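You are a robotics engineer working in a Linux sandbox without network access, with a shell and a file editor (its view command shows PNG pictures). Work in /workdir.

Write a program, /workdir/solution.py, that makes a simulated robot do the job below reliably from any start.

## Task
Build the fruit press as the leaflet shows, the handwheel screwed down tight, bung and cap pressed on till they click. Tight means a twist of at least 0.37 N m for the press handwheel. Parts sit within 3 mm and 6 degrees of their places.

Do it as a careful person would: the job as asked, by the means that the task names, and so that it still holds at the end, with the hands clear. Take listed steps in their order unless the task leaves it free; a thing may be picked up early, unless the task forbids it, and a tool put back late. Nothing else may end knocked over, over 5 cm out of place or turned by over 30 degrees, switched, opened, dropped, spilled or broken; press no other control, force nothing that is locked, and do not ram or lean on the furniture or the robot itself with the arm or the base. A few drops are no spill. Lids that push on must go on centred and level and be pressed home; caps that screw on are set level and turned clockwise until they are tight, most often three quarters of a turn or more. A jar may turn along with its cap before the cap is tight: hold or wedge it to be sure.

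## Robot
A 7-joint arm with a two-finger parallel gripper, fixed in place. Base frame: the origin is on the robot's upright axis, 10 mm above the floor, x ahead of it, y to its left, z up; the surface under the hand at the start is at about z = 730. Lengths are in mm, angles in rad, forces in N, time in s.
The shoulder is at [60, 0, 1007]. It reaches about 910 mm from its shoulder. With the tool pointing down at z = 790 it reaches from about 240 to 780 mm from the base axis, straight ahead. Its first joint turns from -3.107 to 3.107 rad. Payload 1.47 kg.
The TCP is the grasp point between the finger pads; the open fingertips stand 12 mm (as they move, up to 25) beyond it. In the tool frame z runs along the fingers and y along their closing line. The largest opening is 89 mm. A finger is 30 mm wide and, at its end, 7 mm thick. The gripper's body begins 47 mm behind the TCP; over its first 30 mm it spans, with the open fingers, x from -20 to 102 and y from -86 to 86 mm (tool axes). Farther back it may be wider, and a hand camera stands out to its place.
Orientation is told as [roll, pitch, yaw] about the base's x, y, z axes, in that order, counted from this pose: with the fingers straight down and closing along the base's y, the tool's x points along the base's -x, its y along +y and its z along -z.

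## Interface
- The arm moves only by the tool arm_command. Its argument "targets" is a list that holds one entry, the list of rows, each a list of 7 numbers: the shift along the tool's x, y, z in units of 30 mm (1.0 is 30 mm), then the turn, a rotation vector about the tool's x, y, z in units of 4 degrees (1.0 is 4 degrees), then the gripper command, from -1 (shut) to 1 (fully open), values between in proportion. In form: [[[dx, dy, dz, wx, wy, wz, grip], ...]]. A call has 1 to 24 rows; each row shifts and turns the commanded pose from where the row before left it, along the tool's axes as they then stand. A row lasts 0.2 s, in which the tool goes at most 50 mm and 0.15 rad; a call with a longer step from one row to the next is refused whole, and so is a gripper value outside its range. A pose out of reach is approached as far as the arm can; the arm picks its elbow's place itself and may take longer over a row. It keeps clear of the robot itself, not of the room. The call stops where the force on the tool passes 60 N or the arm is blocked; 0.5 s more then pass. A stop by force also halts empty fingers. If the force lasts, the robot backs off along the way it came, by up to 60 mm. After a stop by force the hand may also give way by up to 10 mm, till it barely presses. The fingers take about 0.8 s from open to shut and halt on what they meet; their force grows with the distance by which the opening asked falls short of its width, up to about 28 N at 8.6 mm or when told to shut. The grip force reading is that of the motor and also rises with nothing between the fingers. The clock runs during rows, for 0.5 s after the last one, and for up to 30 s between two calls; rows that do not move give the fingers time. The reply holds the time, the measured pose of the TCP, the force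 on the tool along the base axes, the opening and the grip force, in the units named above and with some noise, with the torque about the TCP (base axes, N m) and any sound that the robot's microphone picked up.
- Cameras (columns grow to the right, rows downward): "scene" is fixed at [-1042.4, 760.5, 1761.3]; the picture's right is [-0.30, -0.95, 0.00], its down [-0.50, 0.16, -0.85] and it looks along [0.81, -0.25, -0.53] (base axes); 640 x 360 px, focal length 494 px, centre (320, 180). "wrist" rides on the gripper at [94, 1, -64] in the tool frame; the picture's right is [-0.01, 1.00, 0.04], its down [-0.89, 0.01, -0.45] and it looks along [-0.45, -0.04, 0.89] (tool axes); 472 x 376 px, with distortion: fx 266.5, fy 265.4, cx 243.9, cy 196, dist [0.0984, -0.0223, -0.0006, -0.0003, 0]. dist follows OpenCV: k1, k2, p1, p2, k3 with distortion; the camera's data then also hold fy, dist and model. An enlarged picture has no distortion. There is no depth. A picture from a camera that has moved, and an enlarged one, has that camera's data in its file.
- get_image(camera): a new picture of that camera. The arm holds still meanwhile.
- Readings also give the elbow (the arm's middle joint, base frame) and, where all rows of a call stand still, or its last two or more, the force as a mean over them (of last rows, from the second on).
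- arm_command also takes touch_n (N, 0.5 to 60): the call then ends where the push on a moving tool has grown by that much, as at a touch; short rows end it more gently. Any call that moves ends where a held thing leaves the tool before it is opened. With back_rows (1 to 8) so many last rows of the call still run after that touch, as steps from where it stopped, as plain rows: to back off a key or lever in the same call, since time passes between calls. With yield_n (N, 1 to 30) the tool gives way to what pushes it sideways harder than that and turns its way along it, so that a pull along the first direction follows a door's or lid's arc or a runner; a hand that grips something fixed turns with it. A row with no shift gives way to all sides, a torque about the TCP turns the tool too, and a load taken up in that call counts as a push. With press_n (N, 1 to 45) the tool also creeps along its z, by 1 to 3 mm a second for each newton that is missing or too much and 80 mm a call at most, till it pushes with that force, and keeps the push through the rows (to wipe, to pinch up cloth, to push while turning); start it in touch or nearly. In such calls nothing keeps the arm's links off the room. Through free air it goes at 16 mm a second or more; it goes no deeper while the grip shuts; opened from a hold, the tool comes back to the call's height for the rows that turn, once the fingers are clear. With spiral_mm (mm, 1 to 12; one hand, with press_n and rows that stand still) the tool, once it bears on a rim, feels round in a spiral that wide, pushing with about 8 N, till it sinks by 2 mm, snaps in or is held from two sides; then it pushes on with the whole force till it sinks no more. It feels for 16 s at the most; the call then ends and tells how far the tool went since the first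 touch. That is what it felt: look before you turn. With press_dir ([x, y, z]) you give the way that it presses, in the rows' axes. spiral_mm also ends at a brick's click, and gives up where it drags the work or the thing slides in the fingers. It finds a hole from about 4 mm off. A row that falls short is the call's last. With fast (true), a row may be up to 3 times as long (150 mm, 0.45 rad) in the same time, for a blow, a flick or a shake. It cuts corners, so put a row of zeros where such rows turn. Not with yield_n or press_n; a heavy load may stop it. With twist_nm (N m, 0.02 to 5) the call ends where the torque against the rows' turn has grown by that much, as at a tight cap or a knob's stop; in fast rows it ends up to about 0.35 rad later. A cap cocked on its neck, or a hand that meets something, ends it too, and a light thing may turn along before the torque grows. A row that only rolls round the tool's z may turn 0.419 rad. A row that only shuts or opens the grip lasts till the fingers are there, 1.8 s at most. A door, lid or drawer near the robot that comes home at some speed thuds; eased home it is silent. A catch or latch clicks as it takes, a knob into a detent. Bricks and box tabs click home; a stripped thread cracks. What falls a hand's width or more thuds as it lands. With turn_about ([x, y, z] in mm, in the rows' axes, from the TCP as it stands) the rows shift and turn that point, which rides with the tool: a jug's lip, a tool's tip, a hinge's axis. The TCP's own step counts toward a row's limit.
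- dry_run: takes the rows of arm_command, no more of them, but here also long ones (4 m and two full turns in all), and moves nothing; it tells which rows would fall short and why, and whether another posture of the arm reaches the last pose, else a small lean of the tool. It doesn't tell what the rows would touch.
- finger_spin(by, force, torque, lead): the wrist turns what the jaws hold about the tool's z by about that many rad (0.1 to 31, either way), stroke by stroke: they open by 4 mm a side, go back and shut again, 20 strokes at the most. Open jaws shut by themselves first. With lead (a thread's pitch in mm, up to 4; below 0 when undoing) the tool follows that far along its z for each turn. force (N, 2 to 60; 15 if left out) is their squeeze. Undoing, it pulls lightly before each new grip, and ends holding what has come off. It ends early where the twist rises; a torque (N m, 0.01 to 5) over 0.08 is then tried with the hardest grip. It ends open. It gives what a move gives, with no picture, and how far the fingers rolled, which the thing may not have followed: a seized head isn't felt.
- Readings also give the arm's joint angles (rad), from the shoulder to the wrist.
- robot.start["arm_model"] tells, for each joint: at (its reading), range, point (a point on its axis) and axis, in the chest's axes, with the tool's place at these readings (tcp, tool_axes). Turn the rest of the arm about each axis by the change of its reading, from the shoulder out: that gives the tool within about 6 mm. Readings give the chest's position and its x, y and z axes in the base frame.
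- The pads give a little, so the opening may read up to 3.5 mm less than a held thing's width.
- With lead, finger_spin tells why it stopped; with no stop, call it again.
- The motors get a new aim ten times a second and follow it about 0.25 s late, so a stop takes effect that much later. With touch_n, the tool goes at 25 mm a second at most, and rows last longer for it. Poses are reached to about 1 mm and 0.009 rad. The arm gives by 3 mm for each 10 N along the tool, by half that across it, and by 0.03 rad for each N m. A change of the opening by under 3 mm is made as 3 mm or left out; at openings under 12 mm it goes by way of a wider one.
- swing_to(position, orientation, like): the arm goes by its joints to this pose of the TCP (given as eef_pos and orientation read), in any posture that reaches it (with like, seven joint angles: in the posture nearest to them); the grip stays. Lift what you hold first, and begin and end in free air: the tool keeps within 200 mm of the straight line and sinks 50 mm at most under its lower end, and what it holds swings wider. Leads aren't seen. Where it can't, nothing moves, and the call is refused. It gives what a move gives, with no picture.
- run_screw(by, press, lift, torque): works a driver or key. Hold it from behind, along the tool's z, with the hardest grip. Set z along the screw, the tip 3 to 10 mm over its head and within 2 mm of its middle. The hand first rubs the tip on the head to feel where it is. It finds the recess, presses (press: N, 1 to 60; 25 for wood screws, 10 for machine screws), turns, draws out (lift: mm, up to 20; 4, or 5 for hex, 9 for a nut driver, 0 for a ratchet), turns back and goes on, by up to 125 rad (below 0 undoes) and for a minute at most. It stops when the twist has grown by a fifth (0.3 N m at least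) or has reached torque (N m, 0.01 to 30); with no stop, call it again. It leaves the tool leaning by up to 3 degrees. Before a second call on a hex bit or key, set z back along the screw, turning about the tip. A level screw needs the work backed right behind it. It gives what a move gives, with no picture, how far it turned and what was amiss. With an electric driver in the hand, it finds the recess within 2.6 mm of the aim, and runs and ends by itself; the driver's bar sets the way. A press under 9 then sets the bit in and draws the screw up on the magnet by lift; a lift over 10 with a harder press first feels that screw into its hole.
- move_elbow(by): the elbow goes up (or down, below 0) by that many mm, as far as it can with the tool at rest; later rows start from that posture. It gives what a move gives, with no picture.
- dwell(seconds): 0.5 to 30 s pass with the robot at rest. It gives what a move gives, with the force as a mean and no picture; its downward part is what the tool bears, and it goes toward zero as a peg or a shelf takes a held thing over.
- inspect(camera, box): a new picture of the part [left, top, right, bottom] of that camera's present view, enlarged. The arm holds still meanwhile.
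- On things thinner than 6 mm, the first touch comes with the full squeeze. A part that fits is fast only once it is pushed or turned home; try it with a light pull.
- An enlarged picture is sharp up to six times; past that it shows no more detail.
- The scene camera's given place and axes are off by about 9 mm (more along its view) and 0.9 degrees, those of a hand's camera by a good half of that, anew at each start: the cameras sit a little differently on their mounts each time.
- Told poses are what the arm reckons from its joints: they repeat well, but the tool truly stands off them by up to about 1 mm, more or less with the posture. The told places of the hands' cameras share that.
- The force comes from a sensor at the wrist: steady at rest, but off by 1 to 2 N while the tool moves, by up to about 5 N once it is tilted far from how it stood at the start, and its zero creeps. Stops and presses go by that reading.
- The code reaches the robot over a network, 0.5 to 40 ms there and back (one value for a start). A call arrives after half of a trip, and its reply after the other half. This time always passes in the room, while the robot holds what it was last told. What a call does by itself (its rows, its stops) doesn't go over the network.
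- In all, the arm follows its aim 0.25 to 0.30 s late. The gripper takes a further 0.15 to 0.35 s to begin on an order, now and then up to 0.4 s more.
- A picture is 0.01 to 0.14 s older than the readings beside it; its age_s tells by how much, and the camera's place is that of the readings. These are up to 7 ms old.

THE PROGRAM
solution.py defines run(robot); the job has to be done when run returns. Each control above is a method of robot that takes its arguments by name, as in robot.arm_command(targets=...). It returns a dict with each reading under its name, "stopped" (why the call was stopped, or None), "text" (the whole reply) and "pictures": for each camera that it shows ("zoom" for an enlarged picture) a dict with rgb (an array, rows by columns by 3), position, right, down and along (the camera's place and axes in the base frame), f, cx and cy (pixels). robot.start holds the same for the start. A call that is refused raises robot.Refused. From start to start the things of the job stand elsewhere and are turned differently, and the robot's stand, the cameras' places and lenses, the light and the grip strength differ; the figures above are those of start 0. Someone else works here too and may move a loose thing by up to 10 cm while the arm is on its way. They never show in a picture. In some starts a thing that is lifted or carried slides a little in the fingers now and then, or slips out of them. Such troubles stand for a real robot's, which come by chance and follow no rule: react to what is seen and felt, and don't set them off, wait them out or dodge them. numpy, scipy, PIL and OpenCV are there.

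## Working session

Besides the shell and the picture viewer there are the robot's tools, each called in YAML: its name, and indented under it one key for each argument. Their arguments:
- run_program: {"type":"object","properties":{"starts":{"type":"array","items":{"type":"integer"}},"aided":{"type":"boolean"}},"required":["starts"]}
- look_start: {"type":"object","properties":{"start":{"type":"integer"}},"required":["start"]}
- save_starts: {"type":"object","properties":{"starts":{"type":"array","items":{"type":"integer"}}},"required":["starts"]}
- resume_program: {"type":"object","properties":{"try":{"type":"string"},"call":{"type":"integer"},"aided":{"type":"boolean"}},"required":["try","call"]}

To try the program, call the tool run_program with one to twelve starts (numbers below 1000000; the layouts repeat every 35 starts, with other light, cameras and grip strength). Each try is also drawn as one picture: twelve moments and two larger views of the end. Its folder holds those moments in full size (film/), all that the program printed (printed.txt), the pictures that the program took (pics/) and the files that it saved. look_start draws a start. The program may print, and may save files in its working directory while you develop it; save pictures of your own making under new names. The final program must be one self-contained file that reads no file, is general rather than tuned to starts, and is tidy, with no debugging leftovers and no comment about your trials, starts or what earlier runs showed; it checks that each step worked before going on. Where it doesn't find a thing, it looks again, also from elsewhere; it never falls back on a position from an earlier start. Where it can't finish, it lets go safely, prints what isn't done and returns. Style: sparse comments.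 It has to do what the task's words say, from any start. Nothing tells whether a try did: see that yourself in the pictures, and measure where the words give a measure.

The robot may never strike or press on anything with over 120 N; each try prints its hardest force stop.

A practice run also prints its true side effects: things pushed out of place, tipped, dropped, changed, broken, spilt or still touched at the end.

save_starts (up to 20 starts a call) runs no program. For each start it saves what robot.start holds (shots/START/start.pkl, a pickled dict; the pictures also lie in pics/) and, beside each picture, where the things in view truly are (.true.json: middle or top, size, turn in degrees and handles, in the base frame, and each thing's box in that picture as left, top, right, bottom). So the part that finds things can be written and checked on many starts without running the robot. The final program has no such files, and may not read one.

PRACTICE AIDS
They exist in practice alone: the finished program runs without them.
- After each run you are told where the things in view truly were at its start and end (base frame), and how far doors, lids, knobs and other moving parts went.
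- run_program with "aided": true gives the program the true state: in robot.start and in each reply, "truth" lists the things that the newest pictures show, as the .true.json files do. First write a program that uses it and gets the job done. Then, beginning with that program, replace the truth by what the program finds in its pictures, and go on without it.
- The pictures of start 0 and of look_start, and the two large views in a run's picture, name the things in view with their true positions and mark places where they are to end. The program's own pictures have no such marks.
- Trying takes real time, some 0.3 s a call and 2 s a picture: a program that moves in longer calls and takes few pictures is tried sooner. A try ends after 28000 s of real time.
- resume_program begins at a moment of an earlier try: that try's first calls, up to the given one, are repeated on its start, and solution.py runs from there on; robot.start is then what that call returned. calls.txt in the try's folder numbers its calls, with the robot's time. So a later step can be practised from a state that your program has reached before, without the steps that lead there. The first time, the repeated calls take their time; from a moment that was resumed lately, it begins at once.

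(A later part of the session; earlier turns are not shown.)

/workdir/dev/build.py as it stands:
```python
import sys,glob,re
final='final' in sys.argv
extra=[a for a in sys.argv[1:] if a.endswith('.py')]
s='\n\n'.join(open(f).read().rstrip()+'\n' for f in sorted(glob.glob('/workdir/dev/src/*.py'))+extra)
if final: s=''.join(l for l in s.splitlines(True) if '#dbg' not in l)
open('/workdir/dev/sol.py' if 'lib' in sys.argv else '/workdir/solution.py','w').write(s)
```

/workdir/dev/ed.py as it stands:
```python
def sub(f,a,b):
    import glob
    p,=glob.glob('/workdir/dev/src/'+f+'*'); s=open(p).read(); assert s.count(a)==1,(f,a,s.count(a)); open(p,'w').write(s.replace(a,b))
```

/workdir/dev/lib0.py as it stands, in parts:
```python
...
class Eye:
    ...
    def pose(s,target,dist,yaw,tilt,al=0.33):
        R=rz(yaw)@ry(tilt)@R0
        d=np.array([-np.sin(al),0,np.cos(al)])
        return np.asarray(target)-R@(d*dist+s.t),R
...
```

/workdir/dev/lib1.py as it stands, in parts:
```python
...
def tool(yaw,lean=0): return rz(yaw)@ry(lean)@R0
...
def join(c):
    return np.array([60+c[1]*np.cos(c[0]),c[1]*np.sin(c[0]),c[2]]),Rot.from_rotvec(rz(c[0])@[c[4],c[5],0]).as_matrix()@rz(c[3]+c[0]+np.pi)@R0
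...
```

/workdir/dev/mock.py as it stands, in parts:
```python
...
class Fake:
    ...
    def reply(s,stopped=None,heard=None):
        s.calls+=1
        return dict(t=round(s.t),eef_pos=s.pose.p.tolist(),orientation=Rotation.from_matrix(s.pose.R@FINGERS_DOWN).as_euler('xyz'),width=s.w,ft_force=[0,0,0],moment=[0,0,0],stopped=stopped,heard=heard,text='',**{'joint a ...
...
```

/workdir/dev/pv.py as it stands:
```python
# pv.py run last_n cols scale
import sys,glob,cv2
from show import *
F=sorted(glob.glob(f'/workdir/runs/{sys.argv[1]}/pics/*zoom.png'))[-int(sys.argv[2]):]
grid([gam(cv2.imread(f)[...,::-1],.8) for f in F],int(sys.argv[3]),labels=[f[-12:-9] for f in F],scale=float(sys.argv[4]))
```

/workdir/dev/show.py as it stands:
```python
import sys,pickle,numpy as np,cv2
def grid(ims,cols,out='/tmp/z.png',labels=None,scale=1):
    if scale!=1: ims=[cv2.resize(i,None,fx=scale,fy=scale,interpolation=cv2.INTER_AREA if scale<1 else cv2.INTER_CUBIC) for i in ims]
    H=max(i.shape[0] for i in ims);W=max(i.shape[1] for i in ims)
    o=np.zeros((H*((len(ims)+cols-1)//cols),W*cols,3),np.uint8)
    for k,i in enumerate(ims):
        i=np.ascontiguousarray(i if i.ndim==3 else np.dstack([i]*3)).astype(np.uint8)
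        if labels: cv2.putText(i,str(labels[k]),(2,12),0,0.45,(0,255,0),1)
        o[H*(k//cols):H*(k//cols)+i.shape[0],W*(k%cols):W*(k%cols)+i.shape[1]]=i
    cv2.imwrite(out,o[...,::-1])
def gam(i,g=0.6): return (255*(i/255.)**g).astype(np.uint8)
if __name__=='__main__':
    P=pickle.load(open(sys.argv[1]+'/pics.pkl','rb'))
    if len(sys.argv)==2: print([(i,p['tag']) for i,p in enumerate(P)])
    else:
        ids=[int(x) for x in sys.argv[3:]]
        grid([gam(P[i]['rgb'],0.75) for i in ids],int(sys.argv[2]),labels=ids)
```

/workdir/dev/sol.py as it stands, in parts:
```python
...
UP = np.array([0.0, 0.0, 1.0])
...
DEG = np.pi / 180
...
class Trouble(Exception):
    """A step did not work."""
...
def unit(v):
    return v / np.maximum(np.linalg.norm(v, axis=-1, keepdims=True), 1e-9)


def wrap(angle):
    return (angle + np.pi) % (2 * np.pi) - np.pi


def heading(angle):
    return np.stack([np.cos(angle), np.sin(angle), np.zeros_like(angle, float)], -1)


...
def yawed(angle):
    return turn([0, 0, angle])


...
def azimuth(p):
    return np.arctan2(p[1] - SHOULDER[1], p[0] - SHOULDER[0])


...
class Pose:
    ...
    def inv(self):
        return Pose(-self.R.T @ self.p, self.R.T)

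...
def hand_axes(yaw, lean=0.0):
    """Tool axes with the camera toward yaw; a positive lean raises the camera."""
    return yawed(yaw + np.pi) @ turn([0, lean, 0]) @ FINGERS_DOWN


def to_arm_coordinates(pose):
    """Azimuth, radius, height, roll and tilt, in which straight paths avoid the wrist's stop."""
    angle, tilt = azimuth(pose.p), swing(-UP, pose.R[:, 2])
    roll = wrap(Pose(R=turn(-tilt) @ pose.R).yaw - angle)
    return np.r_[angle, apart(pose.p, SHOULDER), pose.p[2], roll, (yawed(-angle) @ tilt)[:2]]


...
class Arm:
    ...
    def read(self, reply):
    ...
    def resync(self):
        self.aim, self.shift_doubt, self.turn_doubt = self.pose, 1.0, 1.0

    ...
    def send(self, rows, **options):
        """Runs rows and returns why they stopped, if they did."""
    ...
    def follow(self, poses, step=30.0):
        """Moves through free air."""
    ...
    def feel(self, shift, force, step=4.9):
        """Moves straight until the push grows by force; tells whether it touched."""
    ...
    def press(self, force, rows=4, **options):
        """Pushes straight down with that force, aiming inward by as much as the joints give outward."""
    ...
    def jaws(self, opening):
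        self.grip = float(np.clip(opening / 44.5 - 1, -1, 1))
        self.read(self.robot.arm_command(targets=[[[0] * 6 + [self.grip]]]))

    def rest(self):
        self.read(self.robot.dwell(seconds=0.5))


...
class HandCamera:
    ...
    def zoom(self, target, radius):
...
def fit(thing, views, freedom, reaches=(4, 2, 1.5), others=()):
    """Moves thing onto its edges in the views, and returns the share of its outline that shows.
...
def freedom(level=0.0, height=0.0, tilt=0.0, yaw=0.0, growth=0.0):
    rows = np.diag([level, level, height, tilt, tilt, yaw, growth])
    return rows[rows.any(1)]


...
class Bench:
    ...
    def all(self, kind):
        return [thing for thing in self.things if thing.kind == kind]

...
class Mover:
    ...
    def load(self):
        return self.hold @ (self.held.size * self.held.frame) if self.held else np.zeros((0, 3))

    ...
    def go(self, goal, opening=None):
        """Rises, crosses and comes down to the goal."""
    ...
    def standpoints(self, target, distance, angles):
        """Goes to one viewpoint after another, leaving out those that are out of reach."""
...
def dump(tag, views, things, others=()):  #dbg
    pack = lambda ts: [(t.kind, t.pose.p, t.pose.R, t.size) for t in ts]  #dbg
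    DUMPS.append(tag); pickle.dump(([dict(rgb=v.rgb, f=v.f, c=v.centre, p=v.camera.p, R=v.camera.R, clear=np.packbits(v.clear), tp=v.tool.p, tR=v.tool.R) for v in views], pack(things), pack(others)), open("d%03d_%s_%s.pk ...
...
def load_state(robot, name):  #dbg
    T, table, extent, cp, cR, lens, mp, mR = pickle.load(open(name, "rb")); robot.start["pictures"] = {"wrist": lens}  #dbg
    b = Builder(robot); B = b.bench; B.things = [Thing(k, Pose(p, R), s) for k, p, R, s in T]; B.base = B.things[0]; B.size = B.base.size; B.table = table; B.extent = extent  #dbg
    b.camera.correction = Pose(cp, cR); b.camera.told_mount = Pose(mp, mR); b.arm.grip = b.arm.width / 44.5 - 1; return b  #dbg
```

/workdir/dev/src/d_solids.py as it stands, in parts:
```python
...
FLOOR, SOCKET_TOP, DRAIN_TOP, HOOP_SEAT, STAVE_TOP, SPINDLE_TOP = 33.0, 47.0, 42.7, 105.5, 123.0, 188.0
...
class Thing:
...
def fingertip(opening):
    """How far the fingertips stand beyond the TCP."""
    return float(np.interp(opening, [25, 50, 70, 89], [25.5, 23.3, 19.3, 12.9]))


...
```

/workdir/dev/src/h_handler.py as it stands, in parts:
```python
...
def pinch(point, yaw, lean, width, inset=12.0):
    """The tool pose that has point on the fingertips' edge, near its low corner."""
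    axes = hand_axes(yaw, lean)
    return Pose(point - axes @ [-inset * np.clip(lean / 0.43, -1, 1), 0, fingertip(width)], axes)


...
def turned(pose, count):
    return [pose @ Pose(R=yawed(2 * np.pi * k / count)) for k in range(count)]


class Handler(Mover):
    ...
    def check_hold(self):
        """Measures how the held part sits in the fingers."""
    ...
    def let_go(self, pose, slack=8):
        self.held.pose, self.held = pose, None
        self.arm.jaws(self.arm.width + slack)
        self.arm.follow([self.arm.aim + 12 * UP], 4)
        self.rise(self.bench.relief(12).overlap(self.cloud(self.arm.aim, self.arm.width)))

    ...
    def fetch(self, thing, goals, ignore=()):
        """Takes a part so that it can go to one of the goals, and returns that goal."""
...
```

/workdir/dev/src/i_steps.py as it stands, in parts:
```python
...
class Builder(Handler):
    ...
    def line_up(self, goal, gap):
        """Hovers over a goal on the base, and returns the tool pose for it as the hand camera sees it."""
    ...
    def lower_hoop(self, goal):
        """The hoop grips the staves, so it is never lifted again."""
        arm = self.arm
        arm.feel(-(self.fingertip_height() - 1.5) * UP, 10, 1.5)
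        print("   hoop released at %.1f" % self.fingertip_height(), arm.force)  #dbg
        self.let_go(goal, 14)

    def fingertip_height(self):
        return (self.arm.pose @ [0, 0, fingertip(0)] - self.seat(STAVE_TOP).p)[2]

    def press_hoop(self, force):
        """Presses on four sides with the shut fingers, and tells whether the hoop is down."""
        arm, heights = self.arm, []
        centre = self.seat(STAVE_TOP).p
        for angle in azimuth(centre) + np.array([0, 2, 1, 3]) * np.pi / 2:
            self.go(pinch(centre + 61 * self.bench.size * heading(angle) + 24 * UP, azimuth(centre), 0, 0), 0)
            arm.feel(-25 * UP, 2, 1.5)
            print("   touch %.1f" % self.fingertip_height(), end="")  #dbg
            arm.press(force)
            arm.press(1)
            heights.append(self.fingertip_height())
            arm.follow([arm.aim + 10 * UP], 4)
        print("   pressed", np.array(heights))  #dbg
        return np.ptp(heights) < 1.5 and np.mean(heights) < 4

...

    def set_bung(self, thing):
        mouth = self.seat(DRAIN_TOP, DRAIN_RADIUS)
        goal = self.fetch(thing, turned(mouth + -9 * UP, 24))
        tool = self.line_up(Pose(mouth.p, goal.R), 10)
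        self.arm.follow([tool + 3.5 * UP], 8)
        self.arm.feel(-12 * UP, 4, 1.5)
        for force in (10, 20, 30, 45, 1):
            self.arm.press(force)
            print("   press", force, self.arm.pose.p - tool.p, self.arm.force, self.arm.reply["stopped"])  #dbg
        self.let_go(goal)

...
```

View /tmp/z.png

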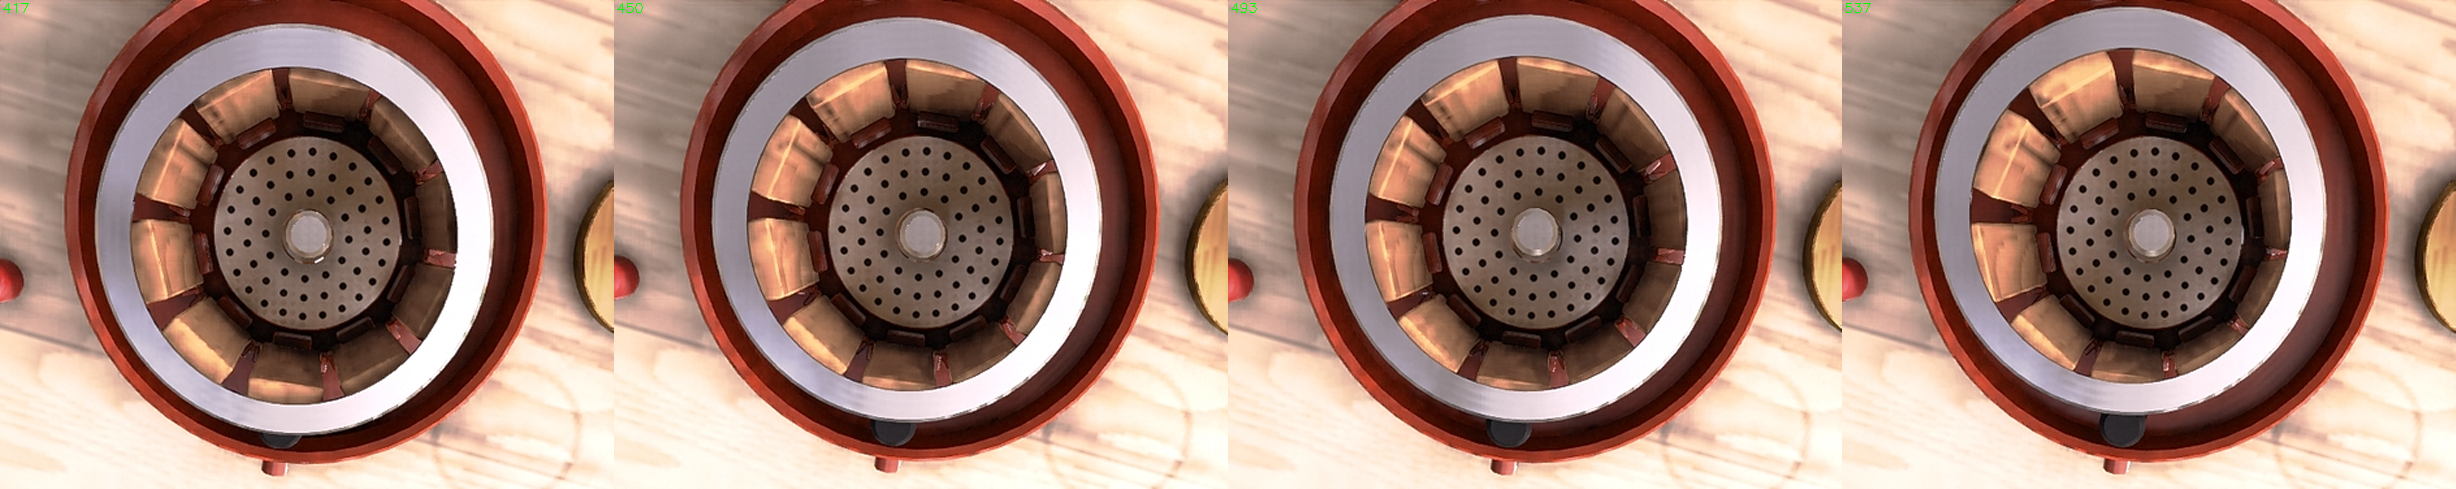

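```bash
cd /workdir
cat > /tmp/p.py <<'E'
import sys; sys.path.insert(0,'/workdir/dev')
from ed import sub
s=open('/workdir/dev/src/i_steps.py').read()
old=s[s.index('    def press_hoop'):s.index('    def set_bung')]
sub('i_',old,'''    def press_flange(self, point, force):
        """Bears on the hoop with the shut fingers."""
        self.go(pinch(point + 24 * UP, azimuth(point), 0, 0), 0)
        self.arm.feel(-25 * UP, 2, 1.5)
        print("   touch %.1f" % self.fingertip_height(), end="")  #dbg
        self.arm.press(force)

    def press_hoop(self, force):
        """Presses on four sides, and tells whether the hoop is down."""
        centre, heights = self.seat(STAVE_TOP).p, []
        for angle in azimuth(centre) + np.array([0, 2, 1, 3]) * np.pi / 2:
            self.press_flange(centre + 61 * self.bench.size * heading(angle), force)
            self.arm.press(1)
            heights.append(self.fingertip_height())
            self.arm.follow([self.arm.aim + 10 * UP], 4)
        print("   pressed", np.array(heights))  #dbg
        return np.ptp(heights) < 1.5 and np.mean(heights) < 4

    def centre_hoop(self):
        """Drags the hoop to the middle under a fingertip, and tells whether it is there."""
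        for _ in range(5):
            offset = self.hoop_offset()
            if np.linalg.norm(offset) < 1.2:
                return True
            self.press_flange(self.seat(STAVE_TOP).p + offset - 63 * self.bench.size * unit(offset), 4)
            self.arm.follow([self.arm.aim + -offset], 1.5)
            print("   drag", self.arm.force)  #dbg
            self.arm.follow([self.arm.aim + 10 * UP], 3)
        return np.linalg.norm(self.hoop_offset()) < 2.5

    def spread_staves(self):
        """Nudges each stave upright from inside with the fingers' narrow side."""
        arm, centre = self.arm, self.seat(STAVE_TOP).p
        for side in (-1, 1):
            rolls = wrap(self.bench.base.pose.yaw + np.arange(10) * np.pi / 5 - azimuth(centre))
            for k, yaw in enumerate(azimuth(centre) + np.sort(rolls[np.argsort(abs(rolls))[:5]])[::side]):
                out, axes = side * heading(yaw), hand_axes(yaw, -side * 15 * DEG)
                start = Pose(centre + (52 * self.bench.size - 9) * out - axes @ [side * 15, 0, fingertip(0) - 5], axes)
                if k:
                    arm.follow([start], 8)
                else:
                    self.go(start + 12 * UP, 0)
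                    if arm.feel(-12 * UP, 3, 2):
                        raise Trouble("the fingers do not get inside the hoop")
                touched = arm.feel(8 * out, 4, 1.5)
                print("   spread", touched, "%.1f" % ((arm.pose.p - start.p) @ out), arm.force @ yawed(yaw) * [side, side, 1])  #dbg
                arm.follow([start], 4)
            arm.follow([arm.aim + 15 * UP], 6)

    def hoop_offset(self):
        seat, hoop = self.seat(HOOP_SEAT), Thing("hoop", self.seat(HOOP_SEAT), self.bench.size)
        views = [self.camera.zoom(seat.p, 85) for _ in self.standpoints(seat.p, 250, [(0, 0)])]
        support = fit(hoop, views, freedom(level=2, height=0.5, growth=0.01), (8, 4, 1.5))
        print("   hoop %.2f" % support, hoop.pose.p - seat.p)  #dbg
        dump("peek", views, self.bench.all("stave") + [hoop], self.bench.things)  #dbg
        return (hoop.pose.p - seat.p) * [1, 1, 0]

''')
E
python3 /tmp/p.py; cat > dev/e13.py <<'E'
def run(robot):
    b=load_state(robot,'/workdir/runs/027_start13/hoop.pkl'); a=b.arm; a.grip=-1; B=b.bench
    b.held=B.all('hoop')[0]
    b.lower_hoop(b.seat(HOOP_SEAT))
    print(b.press_hoop(15)); print(b.centre_hoop())
    b.spread_staves(); print(b.centre_hoop())
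    print(b.seat(0).p,B.size,a.reply['joint angles'])
E
python3 dev/build.py dev/e13.py && python3 -c "import solution"
```

```text
(no output)
```

resume_program:
  try: "027_start13"
  call: 369

```text
start 13: the program ran to its end; ended at 712 s after 177 calls; force stops 0; side effects: none; picture: runs/035_start13/film.png
truly, at the start (base frame, mm): oak stave middle [378.0, 535.0, 787.0], turned -173.0 degrees; oak stave middle [383.0, 496.0, 787.0], turned -173.0 degrees; oak stave middle [387.0, 456.0, 787.0], turned -173.0 degrees; oak stave middle [392.0, 417.0, 787.0], turned -173.0 degrees; oak stave middle [396.0, 378.0, 787.0], turned -173.0 degrees; oak stave middle [438.0, 542.0, 787.0], turned -173.0 degrees; oak stave middle [442.0, 503.0, 787.0], turned -173.0 degrees; oak stave middle [447.0, 463.0, 787.0], turned -173.0 degrees; oak stave middle [451.0, 424.0, 787.0], turned -173.0 degrees; oak stave middle [456.0, 385.0, 787.0], turned -173.0 degrees; basket hoop middle [413.0, -104.0, 749.0], turned -37.0 degrees; drain grid middle [448.0, -242.0, 747.0], turned -27.0 degrees; pressing plate middle [624.0, 16.0, 768.0], turned -157.0 degrees; pressing block middle [547.0, -350.0, 749.0], turned 138.0 degrees; pressing block middle [308.0, 572.0, 749.0], turned -45.0 degrees; thrust ring middle [340.0, 163.0, 743.0], turned 10.0 degrees
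truly, at the end (base frame, mm): oak stave middle [511.0, 199.0, 814.0], turned -111.0 degrees; oak stave middle [564.0, 233.0, 814.0], turned 177.0 degrees; oak stave middle [612.0, 193.0, 814.0], turned -74.0 degrees; oak stave middle [590.0, 135.0, 814.0], turned -147.0 degrees; oak stave middle [527.0, 138.0, 814.0], turned 139.0 degrees; oak stave middle [531.0, 225.0, 814.0], turned -147.0 degrees; oak stave middle [594.0, 221.0, 814.0], turned 141.0 degrees; oak stave middle [611.0, 160.0, 814.0], turned -111.0 degrees; oak stave middle [557.0, 127.0, 814.0], turned 176.0 degrees; oak stave middle [509.0, 166.0, 814.0], turned -75.0 degrees; basket hoop middle [563.0, 180.0, 849.0], turned 15.0 degrees; drain grid middle [560.0, 180.0, 779.0], turned 20.0 degrees; pressing plate middle [624.0, 16.0, 768.0], turned -157.0 degrees; pressing block middle [308.0, 572.0, 749.0], turned -45.0 degrees; thrust ring middle [340.0, 163.0, 743.0], turned 10.0 degrees; press handwheel middle [585.0, -100.0, 748.0], turned -119.0 degrees
   hoop released at 4.6 [-3.5 -0.4  5. ]
   touch 11.1   touch 2.6   touch 2.2   touch 2.5   pressed [2.3 2.5 2.1 2.5]
True
   hoop 0.43 [1.  4.5 0.2]
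   touch 2.3   drag [0.1 2.  2.8]
   hoop 0.43 [0.4 3.8 0.1]
   touch 2.5   drag [0.6 1.7 3.3]
   hoop 0.42 [3.  1.9 0.1]
   touch 2.5   drag [0.8 1.  3.6]
   hoop 0.44 [0.5 3.3 0.2]
   touch 2.4   drag [0.6 1.1 5.2]
   hoop 0.42 [1.6 2.5 0.2]
   touch 2.4   drag [-0.3  1.5  4.6]
   hoop 0.42 [1.7 2.6 0.1]
False
   spread False 7.4 [-0.4 -0.9  0.6]
   spread False 7.7 [-0.6 -1.5  1.1]
   spread False 8.3 [ 0.2 -0.1  0.1]
   spread False 7.8 [ 0.7  0.4 -0.6]
   spread False 8.8 [-0.1  0.3  0. ]
   spread False 7.5 [-1.2 -0.7  0.4]
   spread False 7.8 [-0.9  0.5  0.5]
   spread False 8.0 [-0.3  1.2  0.1]
   spread False 8.0 [ 0.4  0.6 -0.1]
   spread False 8.6 [0.3 0.3 0. ]
   hoop 0.45 [0.4 3.6 0.2]
   touch 2.5   drag [0.1 1.3 4.5]
   hoop 0.42 [1.6 2.5 0.2]
   touch 2.5   drag [-0.4  1.7  3.9]
   hoop 0.43 [2.3 2.4 0.2]
   touch 2.2   drag [0.5 0.9 4. ]
   hoop 0.41 [ 2.9 -1.9  0.1]
   touch 2.5   drag [0.2 0.2 3.6]
   hoop 0.42 [2.9 1.6 0.2]
   touch 2.3   drag [0.5 0.9 3.5]
   hoop 0.40 [ 2.6 -0.1  0.2]
False
[560.  180.1 739.4] 0.9385372158581846 [0.14, -0.241, 0.215, 2.262, 0.065, 0.826, -0.026]
```

```bash
cd /workdir && python3 -c "
import json
d=json.load(open('shots/13/pics/000_scene.true.json')); print({k:v for k,v in d.items() if k!='things'}); 
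for t in d['things'][9:12]: print(t)"; python3 dev/pv.py 035_start13 12 6 0.85
```

```text
{'time_s': 0.0}
{'name': 'oak stave', 'centre': [456.0, 385.0, 787.0], 'size': [26.0, 9.0, 85.0], 'yaw': -173.0, 'tilt': 0, 'foot_top_z': [745.0, 830.0], 'box': [253, 200, 265, 221]}
{'name': 'basket hoop', 'centre': [413.0, -104.0, 749.0], 'size': [130.0, 130.0, 19.0], 'yaw': -37.0, 'tilt': 0, 'foot_top_z': [739.0, 759.0], 'box': [381, 131, 423, 166]}
{'name': 'drain grid', 'centre': [448.0, -242.0, 747.0], 'size': [83.0, 83.0, 15.0], 'yaw': -27.0, 'tilt': 0, 'foot_top_z': [739.0, 754.0], 'box': [413, 114, 439, 133]}
```

View /tmp/z.png

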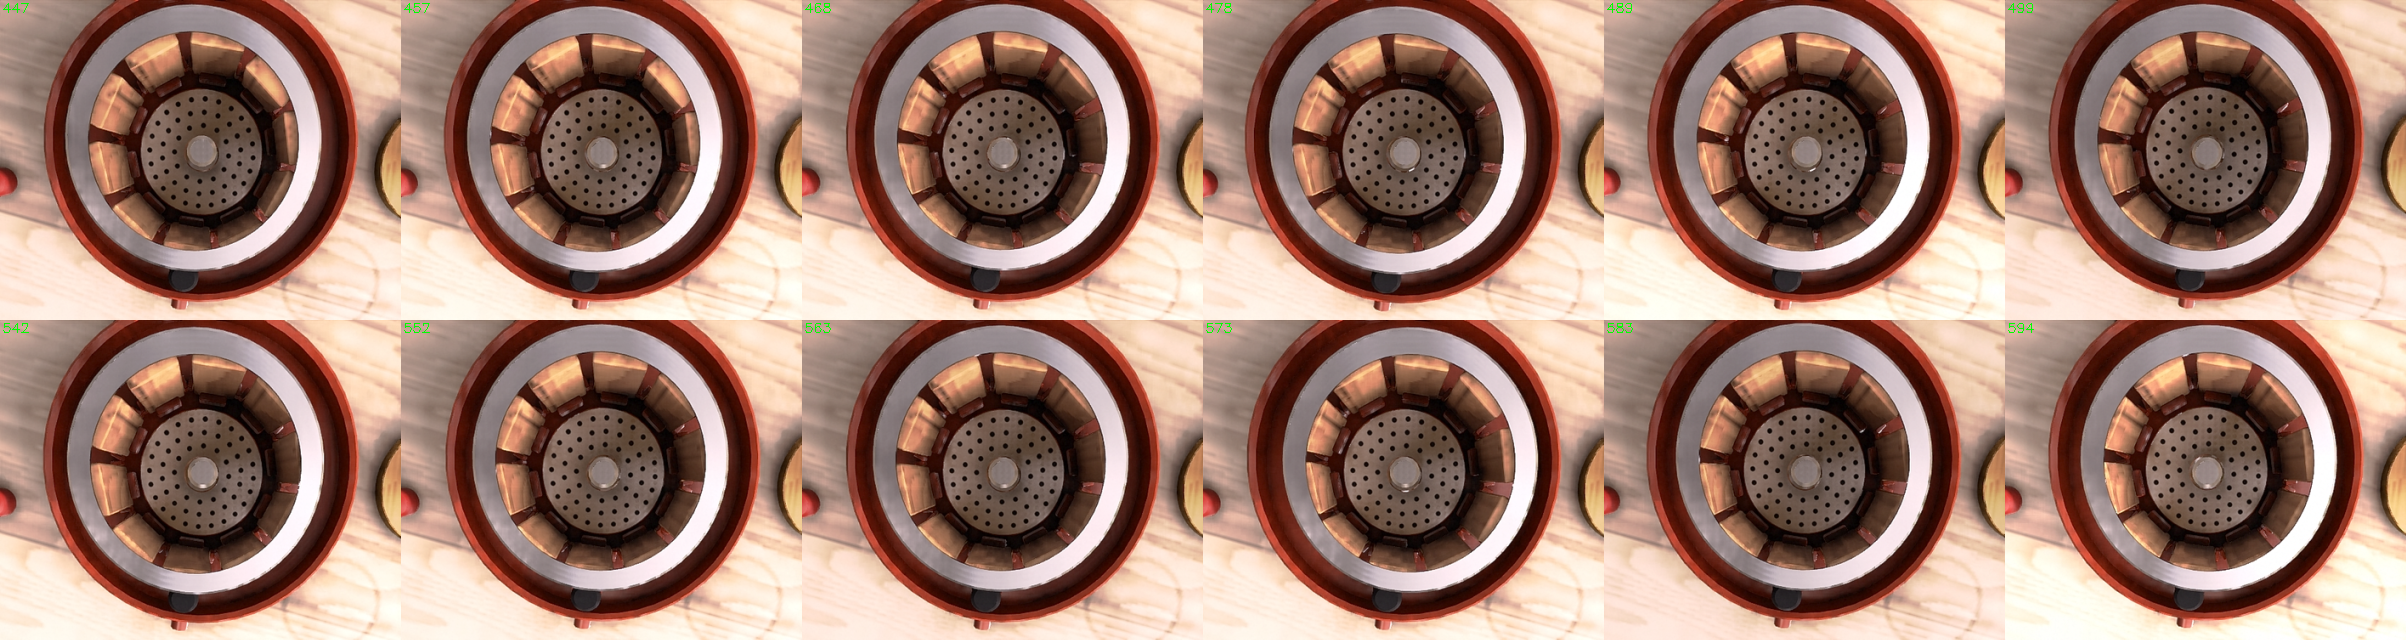

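```bash
cd /workdir
cat > dev/tr.py <<'E'
def show_truth(b,tag=''):
    B=b.bench; T=b.arm.robot.get_image(camera='wrist').get('truth') or []
    if isinstance(T,dict): T=T.get('things',T)
    c=B.base.pose.p; out={}
    for t in T:
        p=np.array(t['centre'])-c
        if np.hypot(*p[:2])>110: continue
        if 'stave' in t['name']:
            k=int(round((np.arctan2(p[1],p[0])-B.base.pose.yaw)/(np.pi/5)))%10; an=B.base.pose.yaw+k*np.pi/5; q=p@yawed(an)
            out[k]='%d:%.1f,%.1f,%.0f y%.0f t%s'%(k,q[0]-57*B.size,q[1],q[2]-79*B.size,(t['yaw']-an/DEG)%180-90,t['tilt'])
        else: out[10+p[2]]='%s %s y%.0f t%s'%(t['name'][-5:],p/[1,1,B.size],t['yaw'],t['tilt'])
    print(tag,' | '.join(out[k] for k in sorted(out)))
E
cat > dev/e13.py <<'E'
def run(robot):
    b=load_state(robot,'/workdir/runs/027_start13/hoop.pkl'); a=b.arm; a.grip=-1; B=b.bench
    b.held=B.all('hoop')[0]; print('base yaw',B.base.pose.yaw/DEG)
    b.lower_hoop(b.seat(HOOP_SEAT)); b.hoop_offset(); show_truth(b)
    print(b.press_hoop(15)); c=b.seat(STAVE_TOP).p; a0=azimuth(c)
    for k in range(3):
        off=b.hoop_offset(); show_truth(b)
        d=unit(off); yaw=a0+wrap(2*(np.arctan2(d[1],d[0])-a0))/2
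        p=pinch(b.seat(100).p+d*(69*B.size+15),yaw,0,0)
        b.go(p+d*8+30*UP,0); a.feel(-30*UP,3)
        for x in np.r_[np.arange(5,-.1-k,-1),np.arange(1-k,5)]:
            a.follow([p+x*d],3); a.rest(); print('%.1f'%((a.pose.p-p.p)@d),a.force@yawed(np.arctan2(d[1],d[0])),end=';')
        print(); a.follow([p+8*d],3)
    off=b.hoop_offset(); show_truth(b)
E
python3 dev/build.py dev/tr.py dev/e13.py && python3 -c "import solution"
```

```text
(no output)
```

resume_program:
  try: "027_start13"
  call: 369
  aided: true

```text
start 13: the program ran to its end; ended at 618 s after 140 calls; force stops 0; side effects: none; picture: runs/036_start13/film.png
truly, at the start (base frame, mm): oak stave middle [378.0, 535.0, 787.0], turned -173.0 degrees; oak stave middle [383.0, 496.0, 787.0], turned -173.0 degrees; oak stave middle [387.0, 456.0, 787.0], turned -173.0 degrees; oak stave middle [392.0, 417.0, 787.0], turned -173.0 degrees; oak stave middle [396.0, 378.0, 787.0], turned -173.0 degrees; oak stave middle [438.0, 542.0, 787.0], turned -173.0 degrees; oak stave middle [442.0, 503.0, 787.0], turned -173.0 degrees; oak stave middle [447.0, 463.0, 787.0], turned -173.0 degrees; oak stave middle [451.0, 424.0, 787.0], turned -173.0 degrees; oak stave middle [456.0, 385.0, 787.0], turned -173.0 degrees; basket hoop middle [413.0, -104.0, 749.0], turned -37.0 degrees; drain grid middle [448.0, -242.0, 747.0], turned -27.0 degrees; pressing plate middle [624.0, 16.0, 768.0], turned -157.0 degrees; pressing block middle [547.0, -350.0, 749.0], turned 138.0 degrees; pressing block middle [308.0, 572.0, 749.0], turned -45.0 degrees; thrust ring middle [340.0, 163.0, 743.0], turned 10.0 degrees
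truly, at the end (base frame, mm): oak stave middle [511.0, 199.0, 814.0], turned -111.0 degrees; oak stave middle [564.0, 233.0, 814.0], turned 177.0 degrees; oak stave middle [612.0, 193.0, 814.0], turned -76.0 degrees; oak stave middle [589.0, 135.0, 814.0], turned -147.0 degrees; oak stave middle [527.0, 138.0, 814.0], turned 141.0 degrees; oak stave middle [531.0, 225.0, 814.0], turned -146.0 degrees; oak stave middle [594.0, 221.0, 814.0], turned 141.0 degrees; oak stave middle [611.0, 160.0, 814.0], turned -111.0 degrees; oak stave middle [558.0, 126.0, 814.0], turned 177.0 degrees; oak stave middle [509.0, 166.0, 814.0], turned -75.0 degrees; basket hoop middle [560.0, 180.0, 849.0], turned 15.0 degrees; drain grid middle [560.0, 180.0, 779.0], turned 20.0 degrees; pressing plate middle [624.0, 16.0, 768.0], turned -157.0 degrees; pressing block middle [308.0, 572.0, 749.0], turned -45.0 degrees; thrust ring middle [340.0, 163.0, 743.0], turned 10.0 degrees; press handwheel middle [585.0, -100.0, 748.0], turned -119.0 degrees
base yaw -165.14987390410462
   hoop released at 4.6 [-3.5 -0.4  5. ]
   hoop 0.28 [-4.6  3.   0.3]
 0:0.4,0.3,0 y0 t0 | 1:-0.8,0.4,0 y0 t0 | 2:-1.3,-0.1,0 y0 t1 | 3:-1.2,-0.4,0 y0 t3 | 4:-2.2,0.4,0 y0 t5 | 5:-0.9,-0.6,0 y0 t3 | 6:-0.3,-0.6,0 y0 t0 | 7:-0.5,-1.1,0 y0 t0 | 8:-0.6,-0.8,0 y1 t0 | 9:0.3,-0.5,0 y0 t0 |  grid [-0.  -0.1 42.2] y20 t0 |  hoop [ -4.    1.9 121. ] y15 t4
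   touch 10.7   touch 3.0   touch 2.2   touch 2.4   pressed [2.6 2.1 2.1 2.5]
True
   hoop 0.42 [-0.6  4.1  0.2]
 0:-0.6,0.6,0 y0 t0 | 1:-1.4,1.2,0 y0 t2 | 2:-3.3,0.8,0 y0 t5 | 3:-2.9,0.7,0 y0 t5 | 4:0.0,0.2,0 y0 t2 | 5:0.1,-0.9,0 y-1 t0 | 6:-0.3,-0.6,0 y0 t0 | 7:-0.5,-1.1,0 y0 t0 | 8:-0.6,-0.8,0 y1 t0 | 9:-0.1,0.4,0 y0 t0 |  grid [-0.  -0.1 42.2] y20 t0 |  hoop [ -0.    3.9 116.8] y16 t0
5.0 [0.6 0.5 0. ];4.3 [0.5 0.5 0.2];2.9 [0.6 0.5 0.1];2.9 [0.5 0.5 0.1];1.6 [1.7 1.  0.2];0.8 [3.4 1.4 1.4];0.7 [2.2 0.8 0.4];1.7 [0.8 0.5 0.2];3.0 [ 0.6  0.6 -0. ];3.9 [0.8 0.4 0.2];
   hoop 0.45 [-1.7  2.3  0.2]
 0:-0.6,0.6,0 y0 t0 | 1:0.0,1.0,0 y0 t0 | 2:-2.3,0.8,0 y0 t4 | 3:-2.1,0.1,0 y0 t5 | 4:0.0,0.2,0 y0 t2 | 5:0.1,-0.9,0 y-1 t0 | 6:-0.3,-0.6,0 y0 t0 | 7:-0.5,-1.1,0 y0 t0 | 8:-0.6,-0.8,0 y1 t0 | 9:-0.1,0.4,0 y0 t0 |  grid [-0.  -0.1 42.2] y20 t0 |  hoop [ -1.    1.9 116.8] y16 t0
4.9 [0.6 0.  0.1];4.1 [0.8 0.2 0.2];2.8 [0.7 0.1 0.4];2.1 [1.6 0.2 0.5];1.8 [3.3 0.5 1.2];1.5 [5.3 1.1 2.2];1.3 [6.3 1.3 2.7];-1.4 [4.9 0.1 2.1];-1.1 [2.5 0.2 0.9];1.5 [ 0.8  0.3 -0.2];2.6 [ 0.9  0.1 -0. ];3.5 [0.7 0.2 0.1];
   hoop 0.44 [ 0.5 -0.1  0.2]
 0:-0.6,0.6,0 y0 t0 | 1:0.0,1.0,0 y0 t0 | 2:0.7,1.0,0 y0 t0 | 3:-1.2,-0.4,0 y0 t2 | 4:1.3,-0.4,0 y0 t0 | 5:0.1,-0.9,0 y-1 t0 | 6:-0.3,-0.6,0 y0 t0 | 7:-0.5,-1.1,0 y0 t0 | 8:-0.6,-0.8,0 y1 t0 | 9:-1.0,0.1,0 y-1 t0 |  grid [-0.  -0.1 42.2] y20 t0 |  hoop [  1.   -0.1 116.8] y16 t0
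5.2 [-0.7  0.4 -0. ];3.8 [-0.7  0.4 -0. ];3.0 [-0.5  0.4  0. ];1.8 [-0.4  0.4 -0.1];0.5 [-0.7  0.3 -0.6];-0.2 [-0.1 -0.1 -0.4];-0.7 [ 0.6 -0.4 -0.1];-1.4 [ 1.6 -0.7  0.3];-0.9 [ 1.1 -0.5 -0. ];-0.7 [ 0.3 -0.2 -0.5];0.6 [-0.8  0.4 -0. ];2.0 [-0.8  0.4 -0.1];2.9 [-0.7  0.3 -0.1];3.7 [-0.9  0.2  0. ];
   hoop 0.42 [-0.4 -0.1  0.2]
 0:-0.6,0.6,0 y0 t0 | 1:0.0,1.0,0 y0 t0 | 2:0.7,1.0,0 y0 t0 | 3:0.2,-0.1,0 y0 t0 | 4:1.3,-0.4,0 y0 t0 | 5:0.1,-0.9,0 y-1 t0 | 6:-0.3,-0.6,0 y0 t0 | 7:-0.5,-1.1,0 y0 t0 | 8:-0.1,0.0,0 y1 t0 | 9:-1.0,0.1,0 y0 t0 |  grid [-0.  -0.1 42.2] y20 t0 |  hoop [ -0.   -0.1 116.8] y15 t0
```

```bash
cd /workdir
cat > /tmp/p.py <<'E'
import sys; sys.path.insert(0,'/workdir/dev')
from ed import sub
s=open('/workdir/dev/src/i_steps.py').read()
old=s[s.index('    def centre_hoop'):s.index('    def spread_staves')]
sub('i_',old,'''    def centre_hoop(self):
        """Nudges the hoop to the middle from outside, and tells whether it is there."""
        arm, centre = self.arm, self.seat(HOOP_SEAT - 5).p
        for beyond in (1, 1.2, 1.6, 2, 2.5):
            offset = self.hoop_offset()
            if np.linalg.norm(offset) < 1.3:
                return True
            out = unit(offset)
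            yaw = azimuth(centre) + wrap(2 * (np.arctan2(out[1], out[0]) - azimuth(centre))) / 2
            start = pinch(centre + (69 * self.bench.size + 15 + 12) * out, yaw, 0, 0)
            self.go(start + 30 * UP, 0)
            arm.feel(-30 * UP, 3)
            touched = arm.feel(-(12 + beyond) * out, 9, 1.2)
            print("   nudge", touched, arm.force)  #dbg
            arm.follow([start], 4)
        return np.linalg.norm(self.hoop_offset()) < 2.5

''')
sub('i_','''    def fingertip_height(self):''','''    def settle_hoop(self, thing):
        self.press_hoop(15)
        self.centre_hoop()
        self.spread_staves()
        for force in (15, 25, 35):
            if self.press_hoop(force) and self.centre_hoop():
                return
        raise Trouble(f"the {thing.kind} does not sit level and centred")

    def fingertip_height(self):''')
E
python3 /tmp/p.py; cat > dev/e15.py <<'E'
def run(robot):
    b=load_state(robot,'/workdir/runs/027_start4/wheel.pkl'); a=b.arm; B=b.bench; w=B.all('handwheel')[0]
    top=b.seat(SPINDLE_TOP)
    goal=b.fetch(w,turned(top,24)); tool=b.line_up(goal,10)
    foot=lambda:((a.pose@b.hold).p[2]-B.base.pose.p[2])/B.size
    def say(t): print(t,'%.1f'%foot(),(a.pose.p-tool.p)[:2],'%.0f'%(to_arm_coordinates(a.pose)[3]/DEG),a.force,a.reply['moment'][2],a.reply['stopped'] or '')
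    a.follow([tool+3.5*UP],5); a.feel(-25*UP,3,1.2); say('touch'); print(B.size,b.hold.p)
    a.press(4); say('press')
    for k in range(5):
        a.send([[0,0,0,0,0,6/4,-1]]*4,press_n=4,twist_nm=.3); say('turn')
    print(a.reply['text']); show_truth(b)
E
python3 dev/build.py dev/tr.py dev/e15.py && python3 -c "import solution"
```

```text
(no output)
```

resume_program:
  try: "027_start4"
  call: 437
  aided: true

```text
start 4: the program ran to its end; ended at 564 s after 22 calls; force stops 0; side effects: press handle is still touched; picture: runs/037_start4/film.png
truly, at the start (base frame, mm): oak stave middle [306.0, 597.0, 784.0], turned -159.0 degrees; oak stave middle [319.0, 560.0, 784.0], turned -159.0 degrees; oak stave middle [333.0, 523.0, 784.0], turned -159.0 degrees; oak stave middle [347.0, 487.0, 784.0], turned -159.0 degrees; oak stave middle [361.0, 450.0, 784.0], turned -159.0 degrees; oak stave middle [361.0, 618.0, 784.0], turned -159.0 degrees; oak stave middle [375.0, 581.0, 784.0], turned -159.0 degrees; oak stave middle [389.0, 544.0, 784.0], turned -159.0 degrees; oak stave middle [403.0, 508.0, 784.0], turned -159.0 degrees; oak stave middle [416.0, 471.0, 784.0], turned -159.0 degrees; basket hoop middle [377.0, 22.0, 746.0], turned 167.0 degrees; drain grid middle [490.0, -214.0, 744.0], turned 94.0 degrees; pressing plate middle [538.0, 57.0, 764.0], turned -126.0 degrees; pressing block middle [346.0, 368.0, 746.0], turned 79.0 degrees; pressing block middle [658.0, -124.0, 746.0], turned 174.0 degrees; thrust ring middle [310.0, 231.0, 740.0], turned 151.0 degrees
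truly, at the end (base frame, mm): oak stave middle [476.0, 222.0, 811.0], turned -67.0 degrees; oak stave middle [490.0, 282.0, 810.0], turned -139.0 degrees; oak stave middle [551.0, 287.0, 810.0], turned 148.0 degrees; oak stave middle [575.0, 230.0, 810.0], turned -104.0 degrees; oak stave middle [527.0, 190.0, 810.0], turned -176.0 degrees; oak stave middle [473.0, 255.0, 810.0], turned -103.0 degrees; oak stave middle [519.0, 295.0, 810.0], turned -176.0 degrees; oak stave middle [572.0, 262.0, 810.0], turned -68.0 degrees; oak stave middle [557.0, 202.0, 810.0], turned -139.0 degrees; oak stave middle [495.0, 198.0, 810.0], turned 148.0 degrees; basket hoop middle [527.0, 242.0, 846.0], turned -171.0 degrees; pressing plate middle [524.0, 243.0, 811.0], turned -95.0 degrees; pressing block middle [522.0, 244.0, 867.0], turned 63.0 degrees; pressing block middle [524.0, 243.0, 848.0], turned -144.0 degrees; thrust ring middle [523.0, 243.0, 880.0], turned 141.0 degrees; press handwheel middle [523.0, 243.0, 915.0], turned -32.0 degrees
   plan 0.5 [ -0.3 599.  762.7   0.4   0.    0. ] [  0.5 523.7 938.7   0.    0.    0. ]
   check handwheel 0.49 [ 1.4  0.8 -0.1] yaw 0.1 tilt 0.0 s 0.999
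   grip w 47.6 of 46.9 [-0.  -0.6 -0.3] [-0.3  0.6  0.1]
   hold 0.40 foot [ 0.1  0.2 -0. ] turn [-0.  -0.3 -0. ] s 1.001
   base 0.52 [-0.   0.3  0.1] 0.02
touch 184.3 [0.6 0.3] 1 [ 1.3  1.5 -2.5] 0.0 stopped in row 7: the force on the tool changed by as much as was asked; the commanded pose now lies on the row's line, as far along as the tool got
0.9362987594144989 [ 0.2 -0.2 27.7]
press 184.3 [0.6 0.3] 1 [3.  2.4 1.1] 0.0 
turn 183.9 [ 0.7 -0.1] -23 [3.9 1.1 2.5] 0.03 
turn 183.5 [ 0.7 -0.5] -47 [4.2 1.  2.5] 0.02 
turn 183.1 [ 0.5 -0.8] -71 [ 2.4 -0.1  2.2] 0.02 
turn 182.8 [ 0.  -0.8] -95 [ 2.8 -0.4  2.6] 0.02 
turn 182.4 [-0.4 -0.9] -119 [ 0.2 -2.   3.7] 0.02 
t: 564.2
eef_pos: [523.1, 242.2, 933.8]
orientation: [-0.002, 0.0, 1.541]
ft_force: [0.2, -2.0, 3.7]
moment: [-0.03, 0.05, 0.02]
width: 47.6
grasp_force: 28.0
joint angles: [0.639, 0.206, -0.169, 1.887, 0.038, 1.049, 2.054]
elbow: [154.0, 58.9, 1282.9]
joints allow a turn about the tool's z of: [1.047, -5.236]
chest position: [-0.0, -0.2, 1006.9]
chest axes: [[1.0, 0.0, 0.0001], [0.0, 1.0, 0.0001], [-0.0001, -0.0001, 1.0]]
 0:0.2,-0.9,1 y-0 t1 | 1:-0.2,-0.9,1 y-0 t0 | 2:-0.6,-1.4,1 y1 t0 | 3:-0.5,-0.7,1 y-0 t0 | 4:-1.6,-0.9,1 y-0 t0 | 5:-1.8,-0.1,1 y-0 t0 | 6:-1.3,0.9,1 y-0 t1 | 7:-1.8,0.6,1 y1 t2 | 8:-1.2,0.4,1 y1 t3 | 9:-1.1,1.3,2 y1 t5 |  grid [-0.8 -0.1 43.4] y128 t0 | plate [ 0.2 -0.1 80.8] y-95 t0 |  hoop [  3.2  -1.1 118.2] y-171 t2 | block [  0.2  -0.1 120.3] y-144 t0 | block [ -1.8   0.9 140.6] y63 t0 |  ring [ -0.8  -0.1 154.5] y141 t0
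```

```bash
cd /workdir
cat > dev/e15.py <<'E'
def run(robot):
    b=load_state(robot,'/workdir/runs/027_start4/wheel.pkl'); a=b.arm; B=b.bench; w=B.all('handwheel')[0]
    top=b.seat(SPINDLE_TOP)
    goal=b.fetch(w,turned(top,24)); tool=b.line_up(goal,10)
    foot=lambda:((a.pose@b.hold).p[2]-B.base.pose.p[2])/B.size
    def say(t): print(t,'%.1f'%foot(),(a.pose.p-tool.p)[:2],'%.0f'%(to_arm_coordinates(a.pose)[3]/DEG),a.force,a.reply['moment'][2],(a.reply['stopped'] or '')[:60])
    a.follow([tool+3.5*UP],5); a.feel(-25*UP,3,1.2); say('touch')
    a.press(4); say('press')
    def regrip():
        wp=a.pose@b.hold; a.jaws(56*B.size+9); a.resync()
        n=int((a.reply['joint angles'][6]+2.4)/(np.pi/3))
        a.follow([Pose([*tool.p[:2],(wp@b.hold.inv()).p[2]],hand_axes(a.aim.yaw+k*np.pi/3)) for k in range(1,n+1)])
        a.jaws(0); say('regrip %.1f'%a.width)
    for k in range(12):
        n=int(min((2.4-a.reply['joint angles'][6]),(foot()-159)/6*2*np.pi)/.21)
        if n<1: break
        why=a.send([[0,0,.2*B.size/30,0,0,3,-1]]*n,press_n=3,twist_nm=.2); say('turn')
        regrip()
        if why: break
    b.check_hold(); say('seen')
    a.send([[0,0,.02*B.size/30,0,0,.3,-1]]*190,press_n=2,twist_nm=.08); say('slow')
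    for k in range(30):
        a.send([[0,0,0,0,0,.25,-1]]); print('%.1f'%(to_arm_coordinates(a.pose)[3]/DEG),a.reply['moment'][2],a.width,end='; ')
        if a.reply['moment'][2]>.62: break
    a.rest(); say('end'); b.let_go(a.pose@b.hold,14)
    c=B.all('cap')[0]; goal=b.fetch(c,turned(b.seat(175),24)); tool=b.line_up(Pose(top.p,goal.R),10)
    a.follow([tool+3.5*UP],5); a.feel(-25*UP,3,1.2); say('touch')
    for F in (5,10,15,20,25,30,40,1): a.press(F); say('press %d'%F)
    b.let_go(a.pose@b.hold); b.hoop_offset(); show_truth(b)
E
python3 dev/build.py dev/tr.py dev/e15.py && python3 -c "import solution"
```

```text
(no output)
```

resume_program:
  try: "027_start4"
  call: 437
  aided: true

```text
start 4: the program crashed; ended at 723 s after 116 calls; force stops 0; side effects: the hand isn't clear of press handle; picture: runs/038_start4/film.png
truly, at the start (base frame, mm): oak stave middle [306.0, 597.0, 784.0], turned -159.0 degrees; oak stave middle [319.0, 560.0, 784.0], turned -159.0 degrees; oak stave middle [333.0, 523.0, 784.0], turned -159.0 degrees; oak stave middle [347.0, 487.0, 784.0], turned -159.0 degrees; oak stave middle [361.0, 450.0, 784.0], turned -159.0 degrees; oak stave middle [361.0, 618.0, 784.0], turned -159.0 degrees; oak stave middle [375.0, 581.0, 784.0], turned -159.0 degrees; oak stave middle [389.0, 544.0, 784.0], turned -159.0 degrees; oak stave middle [403.0, 508.0, 784.0], turned -159.0 degrees; oak stave middle [416.0, 471.0, 784.0], turned -159.0 degrees; basket hoop middle [377.0, 22.0, 746.0], turned 167.0 degrees; drain grid middle [490.0, -214.0, 744.0], turned 94.0 degrees; pressing plate middle [538.0, 57.0, 764.0], turned -126.0 degrees; pressing block middle [346.0, 368.0, 746.0], turned 79.0 degrees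; pressing block middle [658.0, -124.0, 746.0], turned 174.0 degrees; thrust ring middle [310.0, 231.0, 740.0], turned 151.0 degrees
truly, at the end (base frame, mm): oak stave middle [474.0, 223.0, 810.0], turned -67.0 degrees; oak stave middle [490.0, 282.0, 810.0], turned -140.0 degrees; oak stave middle [551.0, 287.0, 810.0], turned 148.0 degrees; oak stave middle [574.0, 230.0, 810.0], turned -104.0 degrees; oak stave middle [526.0, 190.0, 810.0], turned -176.0 degrees; oak stave middle [472.0, 255.0, 810.0], turned -103.0 degrees; oak stave middle [519.0, 295.0, 810.0], turned -174.0 degrees; oak stave middle [572.0, 262.0, 810.0], turned -68.0 degrees; oak stave middle [557.0, 202.0, 810.0], turned -140.0 degrees; oak stave middle [495.0, 197.0, 810.0], turned 147.0 degrees; basket hoop middle [525.0, 240.0, 845.0], turned -170.0 degrees; pressing plate middle [524.0, 243.0, 811.0], turned -95.0 degrees; pressing block middle [522.0, 243.0, 867.0], turned 63.0 degrees; pressing block middle [523.0, 243.0, 848.0], turned -144.0 degrees; thrust ring middle [522.0, 243.0, 880.0], turned 141.0 degrees; press handwheel middle [523.0, 243.0, 893.0], turned -2.0 degrees
ure of the arm reaches the last pose)
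   dry (row 7: joint 7 at its end (1 is at the shoulder); short by 6.0 mm and 0.14 rad; another posture of the arm reaches the last pose)
   dry (row 9: the arm would meet the robot's body; short by 7.0 mm and 0.052 rad; another posture of the arm reaches the last pose)
   dry (row 7: the arm would meet the robot's body; short by 6.0 mm and 0.035 rad; another posture of the arm reaches the last pose)
   dry (row 9: the arm would meet the robot's body; short by 7.0 mm and 0.052 rad; another posture of the arm reaches the last pose)
   dry (row 8: joint 7 at its end (1 is at the shoulder); short by 13.0 mm and 0.262 rad; another posture of the arm reaches the last pos
   dry (row 7: the arm would meet the robot's body; short by 6.0 mm and 0.035 rad; another posture of the arm reaches the last pose)
   dry (row 7: joint 7 at its end (1 is at the shoulder); short by 6.0 mm and 0.14 rad; another posture of the arm reaches the last pose)
   dry (row 9: the arm would meet the robot's body; short by 7.0 mm and 0.052 rad; another posture of the arm reaches the last pose)
   dry (row 7: the arm would meet the robot's body; short by 6.0 mm and 0.035 rad; another posture of the arm reaches the last pose)
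   dry (row 9: the arm would meet the robot's body; short by 7.0 mm and 0.052 rad; another posture of the arm reaches the last pose)
   dry (row 8: joint 7 at its end (1 is at the shoulder); short by 13.0 mm and 0.262 rad; another posture of the arm reaches the last pos
   dry (row 7: the arm would meet the robot's body; short by 6.0 mm and 0.035 rad; another posture of the arm reaches the last pose)
   dry (row 7: joint 7 at its end (1 is at the shoulder); short by 6.0 mm and 0.14 rad; another posture of the arm reaches the last pose)
Traceback (most recent call last):
  File "solution.py", line 1437, in run
    c=B.all('cap')[0]; goal=b.fetch(c,turned(b.seat(175),24)); tool=b.line_up(Pose(top.p,goal.R),10)
                            ~~~~~~~^^^^^^^^^^^^^^^^^^^^^^^^^^
  File "solution.py", line 1191, in fetch
    self.rearrange(thing)
    ~~~~~~~~~~~~~~^^^^^^^
  File "solution.py", line 1182, in rearrange
    raise Trouble(f"the hand cannot get at the {thing.kind}")
<run_path>.Trouble: the hand cannot get at the cap
```

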